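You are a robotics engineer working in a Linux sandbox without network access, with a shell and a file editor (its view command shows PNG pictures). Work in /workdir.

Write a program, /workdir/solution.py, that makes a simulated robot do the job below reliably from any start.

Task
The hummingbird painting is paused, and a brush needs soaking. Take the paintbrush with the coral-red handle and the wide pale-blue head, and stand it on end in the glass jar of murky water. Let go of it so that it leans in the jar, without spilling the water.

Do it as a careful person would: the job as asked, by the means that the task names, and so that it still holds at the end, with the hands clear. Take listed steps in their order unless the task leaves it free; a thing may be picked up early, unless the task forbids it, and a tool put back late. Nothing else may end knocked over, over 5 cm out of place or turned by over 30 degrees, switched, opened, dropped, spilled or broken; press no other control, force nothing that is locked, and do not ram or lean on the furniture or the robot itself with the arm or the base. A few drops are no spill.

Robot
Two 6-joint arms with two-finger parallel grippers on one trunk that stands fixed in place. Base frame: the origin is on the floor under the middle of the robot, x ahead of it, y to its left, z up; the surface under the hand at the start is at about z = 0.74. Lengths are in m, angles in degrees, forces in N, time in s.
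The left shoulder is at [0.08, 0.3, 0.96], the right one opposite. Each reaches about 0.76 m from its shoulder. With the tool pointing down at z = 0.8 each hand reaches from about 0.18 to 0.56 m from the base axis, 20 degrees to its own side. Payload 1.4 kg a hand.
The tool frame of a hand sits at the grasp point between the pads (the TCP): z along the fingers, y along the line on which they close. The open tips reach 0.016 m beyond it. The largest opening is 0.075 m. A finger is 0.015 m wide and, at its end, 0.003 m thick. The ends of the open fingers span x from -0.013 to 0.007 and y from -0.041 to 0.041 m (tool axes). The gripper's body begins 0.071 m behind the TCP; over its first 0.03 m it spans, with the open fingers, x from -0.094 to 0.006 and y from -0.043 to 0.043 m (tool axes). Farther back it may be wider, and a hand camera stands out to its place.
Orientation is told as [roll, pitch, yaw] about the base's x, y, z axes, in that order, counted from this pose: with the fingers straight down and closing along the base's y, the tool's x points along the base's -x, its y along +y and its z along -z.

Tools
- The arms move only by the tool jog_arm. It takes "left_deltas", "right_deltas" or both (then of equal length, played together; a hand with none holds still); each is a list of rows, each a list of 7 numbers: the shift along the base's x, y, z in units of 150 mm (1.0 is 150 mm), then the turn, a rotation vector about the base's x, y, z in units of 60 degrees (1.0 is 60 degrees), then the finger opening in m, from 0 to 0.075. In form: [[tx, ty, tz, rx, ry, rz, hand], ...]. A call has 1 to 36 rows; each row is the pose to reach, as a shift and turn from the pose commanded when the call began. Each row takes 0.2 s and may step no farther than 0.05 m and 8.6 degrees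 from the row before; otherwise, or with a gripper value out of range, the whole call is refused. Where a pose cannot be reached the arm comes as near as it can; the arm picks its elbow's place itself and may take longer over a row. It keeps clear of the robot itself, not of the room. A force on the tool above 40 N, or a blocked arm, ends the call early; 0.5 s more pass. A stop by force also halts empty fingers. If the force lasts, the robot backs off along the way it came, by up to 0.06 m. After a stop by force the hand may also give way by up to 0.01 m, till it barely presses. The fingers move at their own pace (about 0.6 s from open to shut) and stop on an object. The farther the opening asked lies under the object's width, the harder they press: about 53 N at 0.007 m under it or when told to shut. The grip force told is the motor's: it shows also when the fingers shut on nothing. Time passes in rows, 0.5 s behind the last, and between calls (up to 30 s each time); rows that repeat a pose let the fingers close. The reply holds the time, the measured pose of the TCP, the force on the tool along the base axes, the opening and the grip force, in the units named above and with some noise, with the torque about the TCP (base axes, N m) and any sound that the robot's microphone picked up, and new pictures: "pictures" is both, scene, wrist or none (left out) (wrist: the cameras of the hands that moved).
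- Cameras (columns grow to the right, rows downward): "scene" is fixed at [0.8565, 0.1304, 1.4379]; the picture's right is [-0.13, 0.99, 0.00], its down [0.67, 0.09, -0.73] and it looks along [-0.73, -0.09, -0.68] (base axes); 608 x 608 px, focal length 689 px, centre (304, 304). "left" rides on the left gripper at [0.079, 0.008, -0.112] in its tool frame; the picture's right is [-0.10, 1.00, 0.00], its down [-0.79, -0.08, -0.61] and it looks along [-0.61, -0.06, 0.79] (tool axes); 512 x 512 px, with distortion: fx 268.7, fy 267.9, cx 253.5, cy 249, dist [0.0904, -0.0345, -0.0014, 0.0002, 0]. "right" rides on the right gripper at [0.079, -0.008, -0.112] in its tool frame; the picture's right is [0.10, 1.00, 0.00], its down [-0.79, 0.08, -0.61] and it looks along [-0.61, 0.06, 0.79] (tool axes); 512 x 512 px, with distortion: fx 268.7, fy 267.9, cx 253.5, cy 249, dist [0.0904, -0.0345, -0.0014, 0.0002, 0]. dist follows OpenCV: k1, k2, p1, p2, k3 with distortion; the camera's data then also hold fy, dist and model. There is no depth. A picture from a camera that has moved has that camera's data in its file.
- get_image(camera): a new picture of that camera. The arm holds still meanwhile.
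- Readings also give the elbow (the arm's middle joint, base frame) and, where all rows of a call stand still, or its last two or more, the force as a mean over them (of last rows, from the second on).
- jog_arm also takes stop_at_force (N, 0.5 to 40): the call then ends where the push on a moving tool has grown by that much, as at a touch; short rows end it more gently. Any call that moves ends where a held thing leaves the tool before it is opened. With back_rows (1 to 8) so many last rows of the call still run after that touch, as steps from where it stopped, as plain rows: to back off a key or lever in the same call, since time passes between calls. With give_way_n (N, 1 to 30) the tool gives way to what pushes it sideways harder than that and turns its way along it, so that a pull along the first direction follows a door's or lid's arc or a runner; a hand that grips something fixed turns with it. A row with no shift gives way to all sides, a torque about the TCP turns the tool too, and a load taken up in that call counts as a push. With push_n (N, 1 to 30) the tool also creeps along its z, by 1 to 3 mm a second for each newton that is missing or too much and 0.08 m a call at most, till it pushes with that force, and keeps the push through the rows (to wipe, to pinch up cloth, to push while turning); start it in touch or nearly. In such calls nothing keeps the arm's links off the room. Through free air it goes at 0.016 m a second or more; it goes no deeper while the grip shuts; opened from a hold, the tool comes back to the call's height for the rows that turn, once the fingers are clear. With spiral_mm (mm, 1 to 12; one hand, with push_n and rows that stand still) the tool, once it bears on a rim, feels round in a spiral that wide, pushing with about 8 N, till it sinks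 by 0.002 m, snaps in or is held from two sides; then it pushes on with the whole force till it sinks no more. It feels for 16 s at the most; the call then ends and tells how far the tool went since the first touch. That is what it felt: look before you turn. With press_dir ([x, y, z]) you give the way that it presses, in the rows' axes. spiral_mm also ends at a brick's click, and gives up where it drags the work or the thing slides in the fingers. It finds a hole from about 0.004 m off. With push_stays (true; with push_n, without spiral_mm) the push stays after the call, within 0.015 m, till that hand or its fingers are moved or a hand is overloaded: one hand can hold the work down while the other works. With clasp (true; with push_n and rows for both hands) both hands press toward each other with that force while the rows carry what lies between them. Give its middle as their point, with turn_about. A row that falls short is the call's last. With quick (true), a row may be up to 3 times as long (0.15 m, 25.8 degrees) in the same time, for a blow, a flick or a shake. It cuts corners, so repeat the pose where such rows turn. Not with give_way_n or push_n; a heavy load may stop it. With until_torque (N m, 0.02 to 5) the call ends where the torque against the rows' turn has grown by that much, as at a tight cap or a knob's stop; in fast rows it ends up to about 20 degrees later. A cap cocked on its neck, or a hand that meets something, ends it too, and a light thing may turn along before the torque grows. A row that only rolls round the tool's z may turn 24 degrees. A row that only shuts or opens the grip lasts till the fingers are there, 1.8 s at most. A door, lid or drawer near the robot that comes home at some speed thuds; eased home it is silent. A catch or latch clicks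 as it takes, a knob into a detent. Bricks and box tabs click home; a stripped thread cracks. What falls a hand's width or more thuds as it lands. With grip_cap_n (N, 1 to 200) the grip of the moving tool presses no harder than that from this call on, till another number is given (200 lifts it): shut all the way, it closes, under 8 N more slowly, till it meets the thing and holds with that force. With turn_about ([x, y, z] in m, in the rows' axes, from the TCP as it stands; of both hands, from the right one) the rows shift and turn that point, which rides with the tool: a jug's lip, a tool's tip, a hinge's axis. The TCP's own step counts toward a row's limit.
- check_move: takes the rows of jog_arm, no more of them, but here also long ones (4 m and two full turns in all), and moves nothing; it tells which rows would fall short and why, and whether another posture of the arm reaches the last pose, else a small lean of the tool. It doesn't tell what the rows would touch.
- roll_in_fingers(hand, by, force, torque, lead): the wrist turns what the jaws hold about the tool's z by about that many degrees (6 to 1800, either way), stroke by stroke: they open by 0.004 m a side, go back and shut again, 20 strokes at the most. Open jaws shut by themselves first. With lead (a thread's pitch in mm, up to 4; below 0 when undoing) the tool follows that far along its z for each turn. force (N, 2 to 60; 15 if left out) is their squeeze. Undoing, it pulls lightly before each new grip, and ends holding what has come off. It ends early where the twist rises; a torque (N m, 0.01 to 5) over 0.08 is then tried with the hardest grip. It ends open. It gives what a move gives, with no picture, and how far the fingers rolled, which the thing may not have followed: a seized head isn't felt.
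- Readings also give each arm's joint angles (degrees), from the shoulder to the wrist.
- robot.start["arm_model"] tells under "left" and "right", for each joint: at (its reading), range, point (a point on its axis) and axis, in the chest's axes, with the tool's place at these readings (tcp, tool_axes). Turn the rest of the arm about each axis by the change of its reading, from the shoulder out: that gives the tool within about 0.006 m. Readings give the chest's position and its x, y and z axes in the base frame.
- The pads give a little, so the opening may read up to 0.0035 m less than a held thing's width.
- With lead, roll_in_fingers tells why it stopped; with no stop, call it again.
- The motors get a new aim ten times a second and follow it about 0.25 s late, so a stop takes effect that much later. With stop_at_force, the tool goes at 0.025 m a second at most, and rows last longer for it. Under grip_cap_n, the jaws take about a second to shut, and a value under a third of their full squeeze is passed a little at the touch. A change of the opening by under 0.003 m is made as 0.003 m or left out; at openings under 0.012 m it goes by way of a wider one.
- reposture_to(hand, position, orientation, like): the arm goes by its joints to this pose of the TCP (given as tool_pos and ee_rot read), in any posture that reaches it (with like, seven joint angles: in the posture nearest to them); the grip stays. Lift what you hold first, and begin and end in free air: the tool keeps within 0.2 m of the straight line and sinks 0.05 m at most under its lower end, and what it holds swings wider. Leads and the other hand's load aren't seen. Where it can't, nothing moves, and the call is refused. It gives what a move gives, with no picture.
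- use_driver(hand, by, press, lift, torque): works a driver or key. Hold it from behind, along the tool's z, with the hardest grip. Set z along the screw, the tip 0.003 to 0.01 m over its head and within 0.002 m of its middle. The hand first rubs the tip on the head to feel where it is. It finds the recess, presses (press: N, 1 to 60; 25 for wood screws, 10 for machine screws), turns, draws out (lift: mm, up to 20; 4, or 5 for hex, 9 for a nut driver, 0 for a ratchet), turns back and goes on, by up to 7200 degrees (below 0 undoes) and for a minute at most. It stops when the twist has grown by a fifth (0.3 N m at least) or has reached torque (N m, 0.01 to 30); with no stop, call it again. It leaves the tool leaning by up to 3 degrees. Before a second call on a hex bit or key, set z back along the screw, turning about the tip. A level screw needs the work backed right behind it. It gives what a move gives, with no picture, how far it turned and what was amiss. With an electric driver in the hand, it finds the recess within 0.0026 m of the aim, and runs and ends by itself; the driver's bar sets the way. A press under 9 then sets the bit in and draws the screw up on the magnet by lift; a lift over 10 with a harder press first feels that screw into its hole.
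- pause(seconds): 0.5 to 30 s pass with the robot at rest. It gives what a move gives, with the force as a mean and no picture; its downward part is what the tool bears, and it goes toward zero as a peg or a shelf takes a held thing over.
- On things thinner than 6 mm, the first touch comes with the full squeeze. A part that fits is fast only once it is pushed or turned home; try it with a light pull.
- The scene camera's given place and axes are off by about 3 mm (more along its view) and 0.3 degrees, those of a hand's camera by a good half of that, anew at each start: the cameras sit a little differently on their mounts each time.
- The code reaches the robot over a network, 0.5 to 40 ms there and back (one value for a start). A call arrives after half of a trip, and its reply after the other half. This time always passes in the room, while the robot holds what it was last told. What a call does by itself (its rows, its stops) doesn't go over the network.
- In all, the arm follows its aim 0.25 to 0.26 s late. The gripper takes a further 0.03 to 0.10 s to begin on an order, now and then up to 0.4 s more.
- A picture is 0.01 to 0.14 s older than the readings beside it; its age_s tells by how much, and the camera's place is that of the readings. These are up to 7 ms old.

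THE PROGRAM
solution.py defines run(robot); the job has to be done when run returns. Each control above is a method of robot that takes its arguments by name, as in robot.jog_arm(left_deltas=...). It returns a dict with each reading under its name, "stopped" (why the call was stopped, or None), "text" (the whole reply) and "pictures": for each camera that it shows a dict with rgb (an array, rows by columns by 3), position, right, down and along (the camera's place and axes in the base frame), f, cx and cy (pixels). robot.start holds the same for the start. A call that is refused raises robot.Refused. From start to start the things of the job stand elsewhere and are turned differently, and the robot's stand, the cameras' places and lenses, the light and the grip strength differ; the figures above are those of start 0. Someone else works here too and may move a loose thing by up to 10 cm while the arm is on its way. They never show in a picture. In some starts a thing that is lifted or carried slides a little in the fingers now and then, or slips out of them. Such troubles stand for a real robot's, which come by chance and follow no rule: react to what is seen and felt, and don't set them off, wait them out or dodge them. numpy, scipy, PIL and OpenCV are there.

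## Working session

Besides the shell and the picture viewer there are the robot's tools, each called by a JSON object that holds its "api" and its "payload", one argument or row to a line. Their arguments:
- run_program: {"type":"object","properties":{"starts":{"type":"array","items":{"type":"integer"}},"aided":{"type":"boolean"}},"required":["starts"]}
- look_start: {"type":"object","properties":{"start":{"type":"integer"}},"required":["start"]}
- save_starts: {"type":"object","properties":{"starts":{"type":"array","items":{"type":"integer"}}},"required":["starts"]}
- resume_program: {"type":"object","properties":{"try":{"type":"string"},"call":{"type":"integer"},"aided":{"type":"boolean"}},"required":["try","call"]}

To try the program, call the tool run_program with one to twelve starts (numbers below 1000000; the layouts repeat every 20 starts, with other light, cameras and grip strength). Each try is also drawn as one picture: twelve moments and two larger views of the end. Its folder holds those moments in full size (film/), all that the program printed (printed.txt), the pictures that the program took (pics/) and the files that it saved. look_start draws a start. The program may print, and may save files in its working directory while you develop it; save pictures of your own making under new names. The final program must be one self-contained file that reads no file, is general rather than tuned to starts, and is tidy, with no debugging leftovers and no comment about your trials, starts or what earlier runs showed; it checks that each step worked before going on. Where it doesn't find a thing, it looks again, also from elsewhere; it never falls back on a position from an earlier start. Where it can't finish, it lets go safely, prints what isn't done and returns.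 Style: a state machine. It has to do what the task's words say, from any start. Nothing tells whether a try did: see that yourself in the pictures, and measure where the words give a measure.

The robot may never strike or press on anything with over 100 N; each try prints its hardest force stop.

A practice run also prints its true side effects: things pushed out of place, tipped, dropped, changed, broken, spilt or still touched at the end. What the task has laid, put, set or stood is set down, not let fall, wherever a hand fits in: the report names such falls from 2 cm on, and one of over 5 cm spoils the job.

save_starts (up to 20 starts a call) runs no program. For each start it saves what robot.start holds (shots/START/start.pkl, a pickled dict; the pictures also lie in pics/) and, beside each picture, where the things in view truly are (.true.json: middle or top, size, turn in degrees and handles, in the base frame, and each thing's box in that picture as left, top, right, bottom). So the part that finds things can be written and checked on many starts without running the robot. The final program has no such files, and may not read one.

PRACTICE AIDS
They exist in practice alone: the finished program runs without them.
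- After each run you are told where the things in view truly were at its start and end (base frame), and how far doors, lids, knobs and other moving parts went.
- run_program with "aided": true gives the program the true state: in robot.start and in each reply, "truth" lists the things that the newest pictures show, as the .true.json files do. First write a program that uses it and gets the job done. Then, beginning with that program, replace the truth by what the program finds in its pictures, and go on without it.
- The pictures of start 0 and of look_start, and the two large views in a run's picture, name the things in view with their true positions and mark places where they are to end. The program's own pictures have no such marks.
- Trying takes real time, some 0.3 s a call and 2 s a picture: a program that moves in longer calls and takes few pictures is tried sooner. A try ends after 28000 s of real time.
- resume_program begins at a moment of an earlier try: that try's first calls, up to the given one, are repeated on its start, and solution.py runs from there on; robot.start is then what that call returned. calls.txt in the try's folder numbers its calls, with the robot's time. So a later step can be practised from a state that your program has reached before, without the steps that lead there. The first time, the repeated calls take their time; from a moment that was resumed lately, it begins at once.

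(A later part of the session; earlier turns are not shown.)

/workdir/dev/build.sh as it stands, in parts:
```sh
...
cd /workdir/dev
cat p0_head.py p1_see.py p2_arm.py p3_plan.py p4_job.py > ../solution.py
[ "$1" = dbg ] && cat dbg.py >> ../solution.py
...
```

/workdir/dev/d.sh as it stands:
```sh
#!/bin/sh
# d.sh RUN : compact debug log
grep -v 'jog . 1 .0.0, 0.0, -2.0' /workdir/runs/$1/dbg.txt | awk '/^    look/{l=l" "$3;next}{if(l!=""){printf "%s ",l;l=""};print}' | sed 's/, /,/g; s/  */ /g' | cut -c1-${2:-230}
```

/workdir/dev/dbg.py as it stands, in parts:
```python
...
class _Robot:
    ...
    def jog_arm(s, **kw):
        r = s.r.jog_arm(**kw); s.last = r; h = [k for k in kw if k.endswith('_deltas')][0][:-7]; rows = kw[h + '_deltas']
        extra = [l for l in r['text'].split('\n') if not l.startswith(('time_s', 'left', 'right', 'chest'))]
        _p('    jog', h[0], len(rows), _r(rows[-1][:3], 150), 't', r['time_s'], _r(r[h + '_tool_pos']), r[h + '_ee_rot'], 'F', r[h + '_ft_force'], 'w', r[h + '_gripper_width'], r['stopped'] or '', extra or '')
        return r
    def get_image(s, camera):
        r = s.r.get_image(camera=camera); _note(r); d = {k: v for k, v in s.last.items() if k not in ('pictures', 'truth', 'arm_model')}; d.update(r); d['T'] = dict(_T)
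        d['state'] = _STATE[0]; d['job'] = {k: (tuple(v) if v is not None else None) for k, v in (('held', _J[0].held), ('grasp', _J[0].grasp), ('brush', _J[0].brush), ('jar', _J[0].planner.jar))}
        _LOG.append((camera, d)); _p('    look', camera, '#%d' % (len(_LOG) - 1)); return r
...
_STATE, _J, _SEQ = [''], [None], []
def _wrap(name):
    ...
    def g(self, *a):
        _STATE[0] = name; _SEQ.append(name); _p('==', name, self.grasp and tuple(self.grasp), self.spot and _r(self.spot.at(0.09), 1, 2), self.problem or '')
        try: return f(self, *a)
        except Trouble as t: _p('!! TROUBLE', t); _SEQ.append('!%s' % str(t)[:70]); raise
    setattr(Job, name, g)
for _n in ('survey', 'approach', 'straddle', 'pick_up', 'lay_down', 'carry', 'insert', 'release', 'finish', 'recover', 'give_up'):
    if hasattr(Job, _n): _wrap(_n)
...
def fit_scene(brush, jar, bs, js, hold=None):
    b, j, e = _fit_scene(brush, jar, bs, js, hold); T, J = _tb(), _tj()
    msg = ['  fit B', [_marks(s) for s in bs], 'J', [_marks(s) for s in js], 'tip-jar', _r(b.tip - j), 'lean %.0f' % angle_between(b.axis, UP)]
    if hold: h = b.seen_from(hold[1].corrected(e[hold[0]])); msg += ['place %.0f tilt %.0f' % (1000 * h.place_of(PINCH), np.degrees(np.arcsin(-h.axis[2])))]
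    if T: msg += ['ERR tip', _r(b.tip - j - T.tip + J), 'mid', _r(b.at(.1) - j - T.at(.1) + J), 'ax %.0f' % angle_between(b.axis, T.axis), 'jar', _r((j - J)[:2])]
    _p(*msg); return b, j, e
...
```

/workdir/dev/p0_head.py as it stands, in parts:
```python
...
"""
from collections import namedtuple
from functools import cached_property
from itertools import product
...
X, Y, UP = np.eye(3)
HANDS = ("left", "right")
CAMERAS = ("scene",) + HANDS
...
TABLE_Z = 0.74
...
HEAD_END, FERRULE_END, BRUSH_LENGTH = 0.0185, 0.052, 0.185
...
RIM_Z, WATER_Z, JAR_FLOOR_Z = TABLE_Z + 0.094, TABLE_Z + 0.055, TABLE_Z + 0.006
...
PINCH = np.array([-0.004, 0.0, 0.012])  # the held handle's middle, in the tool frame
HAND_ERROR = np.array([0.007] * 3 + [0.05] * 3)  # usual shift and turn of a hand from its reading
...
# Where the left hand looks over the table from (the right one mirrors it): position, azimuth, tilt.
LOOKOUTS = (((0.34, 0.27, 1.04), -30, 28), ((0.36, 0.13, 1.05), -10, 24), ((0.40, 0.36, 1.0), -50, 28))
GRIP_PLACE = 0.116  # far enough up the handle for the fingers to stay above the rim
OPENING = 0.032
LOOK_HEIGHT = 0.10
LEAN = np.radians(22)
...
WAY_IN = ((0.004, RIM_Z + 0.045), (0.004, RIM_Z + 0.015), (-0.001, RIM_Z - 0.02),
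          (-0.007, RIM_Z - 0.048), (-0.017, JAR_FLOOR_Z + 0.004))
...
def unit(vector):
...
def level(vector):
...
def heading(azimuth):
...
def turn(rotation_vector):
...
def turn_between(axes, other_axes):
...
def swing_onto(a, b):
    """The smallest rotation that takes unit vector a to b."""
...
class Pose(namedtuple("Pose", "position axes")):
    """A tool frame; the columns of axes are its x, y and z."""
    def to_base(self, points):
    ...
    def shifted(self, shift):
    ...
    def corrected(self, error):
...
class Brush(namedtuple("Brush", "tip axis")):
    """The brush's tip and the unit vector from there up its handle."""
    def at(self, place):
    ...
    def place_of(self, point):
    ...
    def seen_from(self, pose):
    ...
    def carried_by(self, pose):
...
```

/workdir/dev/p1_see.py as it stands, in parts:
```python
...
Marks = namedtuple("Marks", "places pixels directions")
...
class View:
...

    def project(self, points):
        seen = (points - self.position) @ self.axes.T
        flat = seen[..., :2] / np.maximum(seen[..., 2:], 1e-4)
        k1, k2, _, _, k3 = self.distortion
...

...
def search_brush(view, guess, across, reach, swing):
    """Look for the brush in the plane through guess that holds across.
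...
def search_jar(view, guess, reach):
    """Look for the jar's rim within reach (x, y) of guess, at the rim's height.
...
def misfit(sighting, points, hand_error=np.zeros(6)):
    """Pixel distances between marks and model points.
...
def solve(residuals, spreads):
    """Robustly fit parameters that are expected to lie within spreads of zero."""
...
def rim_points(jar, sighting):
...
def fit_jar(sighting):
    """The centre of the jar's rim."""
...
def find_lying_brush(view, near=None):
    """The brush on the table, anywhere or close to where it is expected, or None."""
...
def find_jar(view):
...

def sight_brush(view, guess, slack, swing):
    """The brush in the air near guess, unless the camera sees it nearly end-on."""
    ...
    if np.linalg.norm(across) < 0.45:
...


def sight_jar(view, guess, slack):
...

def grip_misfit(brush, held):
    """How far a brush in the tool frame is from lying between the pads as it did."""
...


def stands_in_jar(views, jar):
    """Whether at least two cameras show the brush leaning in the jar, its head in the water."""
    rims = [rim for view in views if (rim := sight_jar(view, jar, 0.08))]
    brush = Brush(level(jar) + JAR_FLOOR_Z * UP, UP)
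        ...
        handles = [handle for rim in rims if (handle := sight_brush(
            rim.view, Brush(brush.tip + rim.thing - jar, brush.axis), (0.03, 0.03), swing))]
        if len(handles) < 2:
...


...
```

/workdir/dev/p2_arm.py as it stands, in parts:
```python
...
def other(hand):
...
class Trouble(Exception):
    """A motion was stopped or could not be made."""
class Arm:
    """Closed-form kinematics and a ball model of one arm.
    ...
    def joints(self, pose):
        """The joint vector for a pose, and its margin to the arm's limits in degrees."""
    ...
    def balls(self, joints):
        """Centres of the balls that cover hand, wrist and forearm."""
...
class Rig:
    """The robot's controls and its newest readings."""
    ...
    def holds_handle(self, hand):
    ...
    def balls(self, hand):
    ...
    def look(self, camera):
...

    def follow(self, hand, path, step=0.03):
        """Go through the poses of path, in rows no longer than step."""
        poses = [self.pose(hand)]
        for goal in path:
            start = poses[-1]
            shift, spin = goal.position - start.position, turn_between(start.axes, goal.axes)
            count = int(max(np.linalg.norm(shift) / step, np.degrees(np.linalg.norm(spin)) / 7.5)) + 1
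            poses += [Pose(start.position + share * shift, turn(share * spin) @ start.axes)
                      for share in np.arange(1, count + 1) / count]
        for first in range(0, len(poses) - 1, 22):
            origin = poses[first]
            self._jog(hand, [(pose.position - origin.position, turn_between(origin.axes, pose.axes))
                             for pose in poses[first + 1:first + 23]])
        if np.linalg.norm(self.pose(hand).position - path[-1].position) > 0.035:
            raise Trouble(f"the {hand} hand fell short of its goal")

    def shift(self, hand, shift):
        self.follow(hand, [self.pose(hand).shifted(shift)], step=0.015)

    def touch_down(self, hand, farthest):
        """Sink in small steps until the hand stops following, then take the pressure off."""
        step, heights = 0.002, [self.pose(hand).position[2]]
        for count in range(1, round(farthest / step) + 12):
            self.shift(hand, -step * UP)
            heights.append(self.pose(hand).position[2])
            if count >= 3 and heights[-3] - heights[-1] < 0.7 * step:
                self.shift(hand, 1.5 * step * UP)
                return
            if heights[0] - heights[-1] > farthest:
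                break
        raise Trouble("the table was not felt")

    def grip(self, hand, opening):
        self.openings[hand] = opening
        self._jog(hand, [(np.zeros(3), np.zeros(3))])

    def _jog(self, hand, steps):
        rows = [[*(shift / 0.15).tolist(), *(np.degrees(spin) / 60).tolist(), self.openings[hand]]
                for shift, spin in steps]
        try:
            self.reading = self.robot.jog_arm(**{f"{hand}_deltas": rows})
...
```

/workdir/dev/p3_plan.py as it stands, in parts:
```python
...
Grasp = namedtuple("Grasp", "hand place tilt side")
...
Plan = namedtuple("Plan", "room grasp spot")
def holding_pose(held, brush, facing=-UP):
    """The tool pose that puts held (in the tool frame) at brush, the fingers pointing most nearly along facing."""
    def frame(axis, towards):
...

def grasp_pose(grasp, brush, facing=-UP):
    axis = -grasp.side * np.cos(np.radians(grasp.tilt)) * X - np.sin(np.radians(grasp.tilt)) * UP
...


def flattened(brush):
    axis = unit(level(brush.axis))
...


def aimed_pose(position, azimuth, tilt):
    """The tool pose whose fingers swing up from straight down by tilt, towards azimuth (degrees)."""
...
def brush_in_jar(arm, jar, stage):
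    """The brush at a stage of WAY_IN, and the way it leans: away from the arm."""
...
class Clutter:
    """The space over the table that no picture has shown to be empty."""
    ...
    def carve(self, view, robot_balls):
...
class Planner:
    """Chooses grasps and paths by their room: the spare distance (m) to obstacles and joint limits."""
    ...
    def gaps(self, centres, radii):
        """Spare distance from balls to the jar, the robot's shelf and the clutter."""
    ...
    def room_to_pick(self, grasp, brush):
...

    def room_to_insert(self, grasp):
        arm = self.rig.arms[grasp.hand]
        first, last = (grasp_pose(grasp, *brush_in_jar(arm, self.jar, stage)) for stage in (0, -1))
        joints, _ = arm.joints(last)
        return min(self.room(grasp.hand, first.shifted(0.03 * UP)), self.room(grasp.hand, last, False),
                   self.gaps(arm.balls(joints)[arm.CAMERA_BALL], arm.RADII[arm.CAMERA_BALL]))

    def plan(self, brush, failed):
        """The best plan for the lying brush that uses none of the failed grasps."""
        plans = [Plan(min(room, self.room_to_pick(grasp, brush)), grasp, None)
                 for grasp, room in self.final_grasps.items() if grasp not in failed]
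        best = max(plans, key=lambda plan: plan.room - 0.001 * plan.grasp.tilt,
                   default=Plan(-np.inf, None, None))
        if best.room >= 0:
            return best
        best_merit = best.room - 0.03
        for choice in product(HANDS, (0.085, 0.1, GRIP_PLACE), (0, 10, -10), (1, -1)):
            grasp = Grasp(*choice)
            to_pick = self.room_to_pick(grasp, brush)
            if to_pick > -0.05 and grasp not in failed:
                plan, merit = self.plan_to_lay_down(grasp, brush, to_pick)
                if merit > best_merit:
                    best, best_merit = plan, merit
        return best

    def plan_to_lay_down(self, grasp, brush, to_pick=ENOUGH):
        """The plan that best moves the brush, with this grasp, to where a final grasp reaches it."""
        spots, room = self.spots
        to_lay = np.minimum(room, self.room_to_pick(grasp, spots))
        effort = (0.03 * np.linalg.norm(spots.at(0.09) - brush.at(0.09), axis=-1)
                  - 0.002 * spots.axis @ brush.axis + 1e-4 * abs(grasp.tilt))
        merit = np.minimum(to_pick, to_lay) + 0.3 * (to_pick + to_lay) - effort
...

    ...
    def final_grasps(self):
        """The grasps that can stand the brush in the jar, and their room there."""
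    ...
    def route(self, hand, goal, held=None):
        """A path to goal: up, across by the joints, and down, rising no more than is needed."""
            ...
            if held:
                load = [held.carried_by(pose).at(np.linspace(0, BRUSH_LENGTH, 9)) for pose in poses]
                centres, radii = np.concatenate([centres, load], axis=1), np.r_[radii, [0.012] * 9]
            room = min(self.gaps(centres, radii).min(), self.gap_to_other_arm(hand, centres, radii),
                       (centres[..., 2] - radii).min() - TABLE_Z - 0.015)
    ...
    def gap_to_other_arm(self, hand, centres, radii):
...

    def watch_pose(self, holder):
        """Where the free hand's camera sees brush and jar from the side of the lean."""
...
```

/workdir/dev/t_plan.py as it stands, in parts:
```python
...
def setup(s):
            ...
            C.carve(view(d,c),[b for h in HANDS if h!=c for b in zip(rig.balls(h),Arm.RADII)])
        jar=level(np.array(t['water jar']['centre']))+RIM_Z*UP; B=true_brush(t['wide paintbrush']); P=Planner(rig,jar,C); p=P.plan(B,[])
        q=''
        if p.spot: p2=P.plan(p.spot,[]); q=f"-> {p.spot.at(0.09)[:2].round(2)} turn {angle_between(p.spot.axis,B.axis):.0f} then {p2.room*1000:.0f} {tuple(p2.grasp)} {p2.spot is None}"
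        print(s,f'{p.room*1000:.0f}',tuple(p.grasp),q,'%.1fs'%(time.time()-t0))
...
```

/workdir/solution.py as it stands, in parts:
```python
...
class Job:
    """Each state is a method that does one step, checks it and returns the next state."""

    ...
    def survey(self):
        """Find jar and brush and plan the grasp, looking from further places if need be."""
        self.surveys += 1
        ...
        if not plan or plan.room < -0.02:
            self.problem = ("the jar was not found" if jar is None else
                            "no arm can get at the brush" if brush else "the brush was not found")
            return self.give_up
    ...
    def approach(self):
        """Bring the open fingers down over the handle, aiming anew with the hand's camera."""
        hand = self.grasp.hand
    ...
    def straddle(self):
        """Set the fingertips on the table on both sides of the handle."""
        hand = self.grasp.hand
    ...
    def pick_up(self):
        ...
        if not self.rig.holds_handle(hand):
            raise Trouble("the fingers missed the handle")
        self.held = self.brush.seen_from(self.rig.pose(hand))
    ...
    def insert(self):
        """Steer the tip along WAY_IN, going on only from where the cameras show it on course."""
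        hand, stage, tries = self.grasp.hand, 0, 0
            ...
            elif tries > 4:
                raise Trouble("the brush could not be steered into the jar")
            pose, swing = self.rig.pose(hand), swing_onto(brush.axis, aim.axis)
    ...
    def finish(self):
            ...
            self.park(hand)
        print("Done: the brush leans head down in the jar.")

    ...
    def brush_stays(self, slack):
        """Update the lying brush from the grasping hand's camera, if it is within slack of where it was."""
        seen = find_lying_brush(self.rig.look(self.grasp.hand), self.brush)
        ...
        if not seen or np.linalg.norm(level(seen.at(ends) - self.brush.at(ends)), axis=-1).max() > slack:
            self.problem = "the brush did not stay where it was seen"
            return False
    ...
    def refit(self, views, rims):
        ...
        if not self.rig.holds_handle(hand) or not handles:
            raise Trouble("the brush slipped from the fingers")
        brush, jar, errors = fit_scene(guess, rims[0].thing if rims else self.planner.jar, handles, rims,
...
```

```bash
cd /workdir/dev
cat > p4_job.py <<'E'
# ------------------------------------------------------------- state machine

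class Job:
    """Each state is a method that does one step, checks it and returns the next state."""

    MOST_SURVEYS, MOST_TROUBLES = 14, 6

    def __init__(self, robot):
        self.rig, self.clutter = Rig(robot), Clutter()
        self.planner = Planner(self.rig, None, self.clutter)
        self.brush = None  # where the brush was last seen lying
        self.grasp = self.spot = None
        self.held = None  # the brush in the tool frame, while it is held
        self.stage = self.watch = 0  # how far along WAY_IN and WATCH_ANGLES the job is
        self.rims = []
        self.surveys, self.failures, self.problem = 0, Counter(), None

    def run(self):
        state = self.survey
        while state:
            try:
                state = state()
            except Trouble as trouble:
                self.problem = str(trouble)
                self.failures[self.grasp] += 1
                state = self.recover if self.failures.total() <= self.MOST_TROUBLES else self.give_up

    # States

    def survey(self):
        """Find jar and brush and plan the grasp, looking from further places if need be."""
        self.surveys += 1
        if self.surveys > self.MOST_SURVEYS:
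            return self.give_up
        views, brushes, jars, plan = [], [], [], None
        for lookout in (None,) + LOOKOUTS:
            views = self.look_over_table(lookout)
            brushes += [(view.blur_at(brush.tip), brush) for view in views if (brush := find_lying_brush(view))]
            jars += [(view.blur_at(jar), jar) for view in views if (jar := find_jar(view)) is not None]
            brush, jar = sharpest(brushes), sharpest(jars)
            self.planner = Planner(self.rig, jar, self.clutter)
            if brushes and jars:
                plan = self.planner.plan(flattened(brush), self.failures)
                if plan.room >= 0.005:
                    break
            elif jars and stands_in_jar(views, jar):
                return self.finish
        if not plan or plan.room < -0.02:
            self.problem = ("the jar was not found" if not jars else
                            "the brush was not found" if not brushes else "no arm can get at the brush")
            return self.give_up
        self.brush, self.grasp, self.spot = flattened(brush), plan.grasp, plan.spot
        return self.approach

    def approach(self):
        """Bring the open fingers down over the handle, aiming anew with the hand's camera."""
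        hand = self.grasp.hand
        self.park(other(hand))
        self.rig.openings[hand] = OPENING
        self.travel(hand, self.over_brush(LOOK_HEIGHT))
        for height, slack in ((LOOK_HEIGHT, 0.03), (0.05, 0.02), (0.02, 0.02)):
            if not self.brush_stays(slack):
                return self.back_off
            self.rig.follow(hand, [self.over_brush(height)])
        return self.straddle

    def straddle(self):
        """Set the fingertips on the table on both sides of the handle."""
        hand = self.grasp.hand
        for _ in range(4):
            if not self.brush_stays(0.015):
                return self.back_off
            if self.handle_between_fingers(0.004, 0.006):
                break
            self.rig.follow(hand, [self.over_brush(0.02)])
        self.rig.touch_down(hand)
        return self.pick_up if self.brush_stays(0.015) and self.handle_between_fingers(0.01, 0.014) else self.back_off

    def pick_up(self):
        hand = self.grasp.hand
        self.rig.grip(hand, 0.0)
        if not self.rig.holds_handle(hand):
            raise Trouble("the fingers missed the handle")
        self.held = in_fingers(self.grasp._replace(place=self.brush.place_of(self.rig.pose(hand).to_base(PINCH))))
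        self.rig.shift(hand, 0.06 * UP)
        self.check_grip()
        return self.lay_down if self.spot else self.carry

    def lay_down(self):
        self.put_down(self.spot)
        return self.back_off

    def carry(self):
        """Hold the brush upright over the jar."""
        hand = self.grasp.hand
        self.park(other(hand))
        self.travel(hand, holding_pose(self.held, *brush_in_jar(self.rig.arms[hand], self.planner.jar, 0)))
        self.check_grip()
        self.stage = self.watch = 0
        return self.take_watch

    def take_watch(self):
        """Bring the free hand's camera to a place that it has not yet watched from."""
        if self.watch == len(WATCH_ANGLES):
            raise Trouble("no camera showed both the brush and the jar")
        watcher = other(self.grasp.hand)
        self.rig.openings[watcher] = WIDE_OPEN
        self.travel(watcher, self.planner.watch_pose(self.grasp.hand, WATCH_ANGLES[self.watch]))
        self.watch += 1
        return self.insert

    def insert(self):
        """Steer the tip along WAY_IN, going on only from where the cameras show it on course."""
        hand = self.grasp.hand
        for _ in range(12):
            views = [self.rig.look(camera) for camera in CAMERAS]
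            # The jar stays where it was seen once the brush is in it, and is partly hidden from then on.
            if WAY_IN[self.stage][1] > RIM_Z:
                self.rims = sight_rims([view for view in views if view.name != hand], self.planner.jar)
            guess = self.held.carried_by(self.rig.pose(hand))
            handles = [handle for view in views if (handle := sight_brush(view, guess, 0.04, 30, 0.8))]
            if not self.rims:
                return self.take_watch
            brush, jar, self.held = fit_held_brush(handles, self.rims, hand, self.rig.pose(hand), self.held)
            if np.linalg.norm(jar - self.planner.jar) > 0.03:
                self.planner = Planner(self.rig, jar, self.clutter)
                return self.follow_jar
            if WAY_IN[self.stage][1] > RIM_Z and not {s.view.name for s in handles} & {s.view.name for s in self.rims}:
                return self.take_watch
            miss = brush.tip - brush_in_jar(self.rig.arms[hand], jar, self.stage)[0].tip
            if np.linalg.norm(level(miss)) < 0.009 and abs(miss[2]) < 0.015:
                self.stage += 1
            self.steer(brush, brush_in_jar(self.rig.arms[hand], jar, self.stage)[0])
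            if self.stage == len(WAY_IN) - 1:
                return self.release
        raise Trouble("the brush could not be steered into the jar")

    def follow_jar(self):
        """The jar has been moved: go after it if this grasp still reaches it."""
        if self.planner.room_to_insert(self.grasp) < -0.005:
            raise Trouble("the jar was moved out of the holding arm's reach")
        return self.carry

    def release(self):
        hand = self.grasp.hand
        self.let_go()
        self.rig.shift(hand, 0.03 * UP - 0.07 * self.rig.pose(hand).axes[:, 2])
        self.problem = "it was not seen there after it was let go"
        return self.survey

    def finish(self):
        self.clear_hands()
        print("Done: the brush leans head down in the jar.")

    def back_off(self):
        """Lift the empty hand to where its camera sees the brush's surroundings."""
        self.rise(self.grasp.hand)
        return self.survey

    def recover(self):
        """Get clear upwards, then start afresh with the brush on the table."""
        if not self.grasp:
            return self.survey
        if self.held and self.rig.holds_handle(self.grasp.hand):
            self.rise(self.grasp.hand)
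            self.spot = self.planner.plan_to_lay_down(self.grasp, self.brush)[0].spot
            return self.lay_down
        self.let_go()
        return self.back_off

    def give_up(self):
        if self.held and self.rig.holds_handle(self.grasp.hand):
            for spot in (self.planner.plan_to_lay_down(self.grasp, self.brush)[0].spot, self.brush):
                with suppress(Trouble):
                    self.rise(self.grasp.hand)
                    self.put_down(spot)
                    break
        self.clear_hands()
        print(f"Not done: the brush has not been stood in the jar, as {self.problem}.")

    # Steps that states share

    def travel(self, hand, goal):
        load = self.held if self.held and hand == self.grasp.hand else None
        self.rig.follow(hand, self.planner.route(hand, goal, load))

    def park(self, hand, lookout=PARKED):
        (x, y, z), azimuth, tilt = lookout
        side = self.rig.arms[hand].side
        goal = aimed_pose((x, side * y, z), side * azimuth, tilt)
        if np.linalg.norm(self.rig.pose(hand).position - goal.position) > 0.02:
            self.travel(hand, goal)

    def innermost_first(self):
        return sorted(HANDS, key=lambda hand: self.rig.arms[hand].side * self.rig.pose(hand).position[1])

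    def clear_hands(self):
        for hand in self.innermost_first():
            with suppress(Trouble):
                self.park(hand)

    def rise(self, hand):
        """Go straight up by as much as the arm allows, to above the things on the table at most."""
        pose = self.rig.pose(hand)
        top = RIM_Z + GRIP_PLACE + 0.03 if self.held and pose.position[2] > RIM_Z else TABLE_Z + 0.14
        for lift in np.arange(top - pose.position[2], 0.01, -0.02):
            if self.rig.arms[hand].joints(pose.shifted(lift * UP))[1] > 2:
                self.rig.shift(hand, lift * UP)
                return

    def look_over_table(self, lookout):
        for hand in self.innermost_first() if lookout else ():
            self.rig.openings[hand] = WIDE_OPEN
            self.park(hand, lookout)
        views = [self.rig.look(camera) for camera in CAMERAS]
        for view in views:
            self.clutter.carve(view, [ball for hand in HANDS if hand != view.name
                                      for ball in zip(self.rig.balls(hand), Arm.RADII)])
        return views

    def over_brush(self, height):
        return grasp_pose(self.grasp, self.brush).shifted(height * UP)

    def brush_stays(self, slack):
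        """Update the lying brush from the grasping hand's camera, if it is within slack of where it was."""
        seen = find_lying_brush(self.rig.look(self.grasp.hand), self.brush)
        places = np.array([FERRULE_END, self.grasp.place])
        if not seen or np.linalg.norm(level(seen.at(places) - self.brush.at(places)), axis=-1).max() > slack:
            self.problem = "the brush did not stay where it was seen"
            return False
        self.brush = flattened(seen)
        return True

    def handle_between_fingers(self, across, along):
        pose = self.rig.pose(self.grasp.hand)
        miss = level(self.brush.at(self.grasp.place) - pose.to_base(PINCH))
        return (abs(miss @ np.cross(UP, self.brush.axis)) < across and abs(miss @ self.brush.axis) < along
                and abs(self.brush.axis @ pose.axes[:, 1]) < 0.12)

    def check_grip(self):
        if not self.rig.holds_handle(self.grasp.hand):
            raise Trouble("the brush slipped from the fingers")

    def steer(self, brush, aim):
        """Move the holding hand by what takes the brush to aim."""
        hand = self.grasp.hand
        pose, swing = self.rig.pose(hand), swing_onto(brush.axis, aim.axis)
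        self.rig.settle(hand, Pose(aim.tip + swing @ (pose.position - brush.tip), swing @ pose.axes))
        self.check_grip()

    def put_down(self, spot):
        hand = self.grasp.hand
        self.park(other(hand))
        self.travel(hand, grasp_pose(self.grasp, spot).shifted(0.06 * UP))
        self.rig.follow(hand, [grasp_pose(self.grasp, spot).shifted(0.02 * UP)], step=0.01)
        self.rig.touch_down(hand)
        self.let_go()

    def let_go(self):
        self.held = None
        self.rig.grip(self.grasp.hand, OPENING)


def run(robot):
    Job(robot).run()
E
python3 - <<'E'
def sub(f,a,b):
    s=open(f).read(); assert a in s,(f,a); open(f,'w').write(s.replace(a,b))
def between(f,a,b,new):
    s=open(f).read(); i=s.index(a); j=s.index(b,i); open(f,'w').write(s[:i]+new+s[j:])
sub('p0_head.py','from collections import namedtuple\n','from collections import Counter, namedtuple\nfrom contextlib import suppress\n')
between('p0_head.py','LOOKOUTS =','GRIP_PLACE','''PARKED = ((0.30, 0.42, 1.03), -42, 30)
LOOKOUTS = (((0.36, 0.13, 1.05), -10, 24), PARKED, ((0.36, 0.27, 1.0), -25, 28))
WATCH_ANGLES = (80, 55, 95)  # degrees round the jar from the holding arm to the watching camera
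''')
sub('p0_head.py','OPENING = 0.032\n','OPENING, WIDE_OPEN = 0.032, 0.075\nSAG = 20  # degrees by which the head may swing down in the pinch\n')
# perception
sub('p1_see.py','''    def project(self, points):''','''    def blur_at(self, point):
        """Roughly how far (m) a thing seen at point may be from there."""
        return np.linalg.norm(point - self.position) * (0.008 if self.tool is None else 0.07)

    def project(self, points):''')
between('p1_see.py','def sight_brush(','def grip_misfit','''def sharpest(estimates):
    """Of (blur, thing) pairs, the thing with the least blur."""
    return min(estimates, key=lambda estimate: estimate[0], default=(0, None))[1]


def sight_brush(view, guess, slack, swing, least):
    """The upright brush near guess, unless the camera sees it nearly end-on."""
    across = np.cross(guess.axis, unit(guess.at(BRUSH_LENGTH / 2) - view.position))
    if np.linalg.norm(across) < 0.45:
        return None
    sighting = search_brush(view, guess, unit(across), (slack, slack), swing)
    if not sighting or sighting.score < least:
        return None
    dry = guess.at(sighting.marks.places)[:, 2] > WATER_Z + 0.018
    return sighting._replace(marks=Marks(*(column[dry] for column in sighting.marks)))


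def sight_rims(views, jar):
    """The jar's rim in each view that shows it: plainly, wherever it now is, or faintly where expected."""
    rims = [search_jar(view, jar, (0.14, 0.14)) for view in views]
    rims = [rim for rim in rims if rim and rim.score > 0.72]
    if rims:
        jar = fit_jar(rims[0])
    for view in views:
        if all(rim.view is not view for rim in rims):
            slack = 0.012 + 1.5 * view.blur_at(jar)
            rim = search_jar(view, jar, (slack, slack))
            rims += [rim] if rim and rim.score > 0.5 else []
    return rims


def fit_scene(brush, jar, handles, rims, grip=None):
    """Fit brush and jar to all cameras at once, along with each hand's true pose.

    grip gives further misfits for a brush and the hands' errors. Returns the
    brush, the jar and the hands' errors.
    """
    def unpack(p):
        axis = turn(p[3:6]) @ brush.axis
        return (Brush(brush.at(GRIP_PLACE) + p[:3] - GRIP_PLACE * axis, axis), jar + (p[6], p[7], 0),
                {"left": p[8:14], "right": p[14:20], "scene": np.zeros(6)})

    def residuals(p):
        new_brush, new_jar, errors = unpack(p)
        parts = [misfit(s, new_brush.at(s.marks.places), errors[s.view.name]) for s in handles]
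        parts += [0.5 * misfit(s, rim_points(new_jar, s), errors[s.view.name]) for s in rims]
        return np.concatenate(parts + ([grip(new_brush, errors)] if grip else []))

    return unpack(solve(residuals, np.r_[[0.05] * 3, [0.5] * 3, 0.05, 0.05, HAND_ERROR, HAND_ERROR]))


def fit_held_brush(handles, rims, hand, pose, held):
    """The held brush, the jar, and the brush in the frame of the hand that holds it."""
    def in_hand(brush, errors):
        return brush.seen_from(pose.corrected(errors[hand]))

    brush, jar, errors = fit_scene(held.carried_by(pose), rims[0].thing, handles, rims,
                                   lambda brush, errors: grip_misfit(in_hand(brush, errors), held))
    return brush, jar, in_hand(brush, errors)


''')
sub('p1_see.py','rims = [rim for view in views if (rim := sight_jar(view, jar, 0.08))]','rims = sight_rims(views, jar)')
sub('p1_see.py','(0.03, 0.03), swing))]','0.03, swing, 0.55))]')
# arm
between('p2_arm.py','    def follow(','    def grip(self','''    def follow(self, hand, path, step=0.03):
        """Go through the poses of path, in rows no longer than step."""
        if self.arms[hand].joints(path[-1])[1] < -1:
            raise Trouble(f"a pose was out of the {hand} arm's reach")
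        poses = [self.pose(hand)]
        for goal in path:
            start = poses[-1]
            shift, spin = goal.position - start.position, turn_between(start.axes, goal.axes)
            count = int(max(np.linalg.norm(shift) / step, np.degrees(np.linalg.norm(spin)) / 7.5)) + 1
            poses += [Pose(start.position + share * shift, turn(share * spin) @ start.axes)
                      for share in np.arange(1, count + 1) / count]
        for first in range(0, len(poses) - 1, 22):
            origin = poses[first]
            self._jog(hand, [(pose.position - origin.position, turn_between(origin.axes, pose.axes))
                             for pose in poses[first + 1:first + 23]])
        if np.linalg.norm(self.pose(hand).position - path[-1].position) > 0.035:
            raise Trouble(f"the {hand} hand fell short of its goal")

    def shift(self, hand, shift):
        self.follow(hand, [self.pose(hand).shifted(shift)], step=0.015)

    def settle(self, hand, goal):
        """Go to goal slowly, then make up for what the joints' friction has left undone."""
        for _ in range(3):
            self.follow(hand, [goal], step=0.01)
            if np.linalg.norm(self.pose(hand).position - goal.position) < 0.003:
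                break

    def touch_down(self, hand):
        """Sink in small steps until the table stops the fingertips, then take the pressure off."""
        step, heights = 0.002, [self.pose(hand).position[2]]
        while heights[-1] > TABLE_Z - 0.005 and step * len(heights) < heights[0] - heights[-1] + 0.02:
            self.shift(hand, -step * UP)
            heights.append(self.pose(hand).position[2])
            if len(heights) > 3 and heights[-3] - heights[-1] < 0.7 * step and heights[-1] < TABLE_Z + 0.032:
                self.shift(hand, 1.5 * step * UP)
                return
        raise Trouble("the table was not felt where it should be")

''')
# planner
between('p3_plan.py','def grasp_pose(','def flattened','''def in_fingers(grasp):
    """The brush in the tool frame."""
    axis = -grasp.side * np.cos(np.radians(grasp.tilt)) * X - np.sin(np.radians(grasp.tilt)) * UP
    return Brush(PINCH - grasp.place * axis, axis)


def sagged(held):
    axis = np.cos(np.radians(SAG)) * held.axis - np.sin(np.radians(SAG)) * UP
    return Brush(PINCH - held.place_of(PINCH) * axis, axis)


def grasp_pose(grasp, brush):
    return holding_pose(in_fingers(grasp), brush)


''')
between('p3_plan.py','    def room_to_insert(','    def plan_to_lay_down','''    def room_to_insert(self, grasp):
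        arm, rooms = self.rig.arms[grasp.hand], []
        for held in (in_fingers(grasp), sagged(in_fingers(grasp))):
            first, last = (holding_pose(held, *brush_in_jar(arm, self.jar, stage)) for stage in (0, -1))
            camera = arm.balls(arm.joints(last)[0])[arm.CAMERA_BALL]
            rooms += [self.room(grasp.hand, first.shifted(0.01 * UP)), self.room(grasp.hand, last, False),
                      self.gaps(camera, arm.RADII[arm.CAMERA_BALL])]
        return min(rooms)

    def plan(self, brush, failures):
        """The best plan for the lying brush; failures counts against the grasps that had them."""
        def drawback(grasp):
            return 0.012 * failures[grasp] + 0.0005 * abs(grasp.tilt)

        direct = [Plan(min(room, self.room_to_pick(grasp, brush)), grasp, None)
                  for grasp, room in self.final_grasps.items()]
        best = max(direct, key=lambda plan: (plan.room >= 0, plan.room - drawback(plan.grasp)))
        if best.room >= 0:
            return best
        best_merit = best.room - 0.03
        for choice in product(HANDS, (0.085, 0.1, GRIP_PLACE), (0, 10, -10), (1, -1)):
            grasp = Grasp(*choice)
            to_pick = self.room_to_pick(grasp, brush)
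            if to_pick > -0.05:
                plan, merit = self.plan_to_lay_down(grasp, brush, to_pick)
                if merit - drawback(grasp) > best_merit:
                    best, best_merit = plan, merit - drawback(grasp)
        return best

''')
sub('p3_plan.py',' + 1e-4 * abs(grasp.tilt))',')')
sub('p3_plan.py','''                load = [held.carried_by(pose).at(np.linspace(0, BRUSH_LENGTH, 9)) for pose in poses]
                centres, radii = np.concatenate([centres, load], axis=1), np.r_[radii, [0.012] * 9]
''','''                load = np.vstack([brush.at(np.linspace(0, BRUSH_LENGTH, 9)) for brush in (held, sagged(held))])
                centres = np.concatenate([centres, [pose.to_base(load) for pose in poses]], axis=1)
                radii = np.r_[radii, [0.008] * len(load)]
''')
s=open('p3_plan.py').read(); i=s.index('    def watch_pose(')
s=s[:i]+'''    def watch_pose(self, holder, angle):
        """Where the free hand's camera sees brush and jar, about angle degrees round from the holder."""
        hand, options = other(holder), []
        arm, away = self.rig.arms[hand], unit(level(self.jar - self.rig.arms[holder].base))
        for apart, distance in product(range(45, 100, 5), (0.18, 0.21)):
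            azimuth = np.arctan2(away[1], away[0]) - arm.side * np.radians(apart)
            position = self.jar + 0.03 * away + distance * (1.17 * UP - heading(azimuth))
            pose = aimed_pose(position, np.degrees(azimuth), 44)
            room = min(self.room(hand, pose),
                       self.gap_to_other_arm(hand, arm.balls(arm.joints(pose)[0]), arm.RADII))
            options.append((min(room, 0.005) - 1e-4 * abs(apart - angle) - 0.05 * distance, pose))
        return max(options, key=lambda option: option[0])[1]


'''
open('p3_plan.py','w').write(s)
# debug
sub('dbg.py',"if not l.startswith(('time_s', 'left', 'right', 'chest'))]","if not l.startswith(('time_s', 'left_', 'right_', 'chest', 'left joints', 'right joints'))]")
sub('dbg.py',"'insert', 'release',","'take_watch', 'follow_jar', 'back_off', 'insert', 'release',")
sub('dbg.py',"""    if hold: h = b.seen_from(hold[1].corrected(e[hold[0]])); msg""","""    if hold: job = _J[0]; hand = job.grasp.hand; h = b.seen_from(job.rig.pose(hand).corrected(e[hand])); msg += ['st', job.stage]; msg""")
sub('dbg.py',"self.problem or '')","'')")
sub('dbg.py',"d['state'] = _STATE[0];","d['state'] = _STATE[0]; d['stage'] = _J[0].stage;")
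sub('t_plan.py','P.plan(B,[])','P.plan(B,Counter())'); sub('t_plan.py','P.plan(p.spot,[])','P.plan(p.spot,Counter())')
E
./build.sh dbg; python3 t_plan.py;  python3 - <<'E'
from t_plan import *
d,rig,t=setup(0)
for (x,y,z),az,ti in LOOKOUTS:
    q,m=rig.arms['left'].joints(aimed_pose((x,y,z),az,ti)); print(np.degrees(q).round(),m)
E
```

```text
1178 ../solution.py
0 15 ('right', 0.116, 8, 1)  0.1s
1 10 ('right', 0.116, 10, -1) -> [ 0.39 -0.03] turn 23 then 20 ('left', 0.116, 0, 1) True 0.3s
2 -12 ('right', 0.085, 0, 1) -> [ 0.36 -0.03] turn 21 then 0 ('left', 0.116, 0, 1) True 0.4s
3 12 ('right', 0.085, 0, -1) -> [ 0.36 -0.06] turn 17 then 20 ('left', 0.116, 0, 1) True 0.5s
4 16 ('right', 0.116, 0, 1)  0.1s
5 12 ('right', 0.085, 0, -1) -> [ 0.36 -0.06] turn 38 then 20 ('left', 0.116, 0, 1) True 0.3s
6 7 ('right', 0.085, 0, 1) -> [ 0.42 -0.03] turn 23 then 15 ('left', 0.116, 0, 1) True 0.3s
7 5 ('right', 0.116, 0, 1)  0.1s
8 12 ('left', 0.085, 0, -1) -> [0.36 0.03] turn 64 then 20 ('left', 0.116, 0, 1) True 0.4s
9 12 ('right', 0.085, 0, -1) -> [ 0.39 -0.06] turn 40 then 20 ('left', 0.116, 0, 1) True 0.3s
10 2 ('left', 0.116, 0, 1)  0.1s
11 12 ('left', 0.1, 0, 1) -> [0.36 0.06] turn 31 then 20 ('left', 0.116, 0, 1) True 0.4s
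12 12 ('right', 0.085, 0, -1) -> [ 0.36 -0.12] turn 18 then 20 ('right', 0.116, 0, 1) True 0.3s
13 20 ('right', 0.116, 0, 1)  0.1s
14 12 ('right', 0.085, 0, 1) -> [ 0.36 -0.06] turn 23 then 20 ('left', 0.116, 0, 1) True 0.3s
15 2 ('right', 0.116, 8, 1)  0.1s
16 12 ('right', 0.116, 0, 1) -> [ 0.39 -0.03] turn 38 then 20 ('left', 0.116, 0, 1) True 0.4s
17 12 ('right', 0.085, 0, 1) -> [0.36 0.03] turn 57 then 20 ('left', 0.116, 0, 1) True 0.5s
18 13 ('right', 0.116, 0, 1)  0.1s
19 19 ('left', 0.116, 0, 1)  0.1s
[-5.55111512e-17 -2.77555756e-17  0.00000000e+00] 2.220446049250313e-16 [[-0.87  0.    0.5 ]
 [ 0.    1.    0.  ]
 [-0.5   0.   -0.87]]
[-31.   6.  83.  69.   8. -20.] 19.275151031047578
[ 36.  -5.  98.  80. -29.  76.] 8.04720398502144
[ -3.  -9. 110.  53. -10.  20.] 35.093113027917624
```

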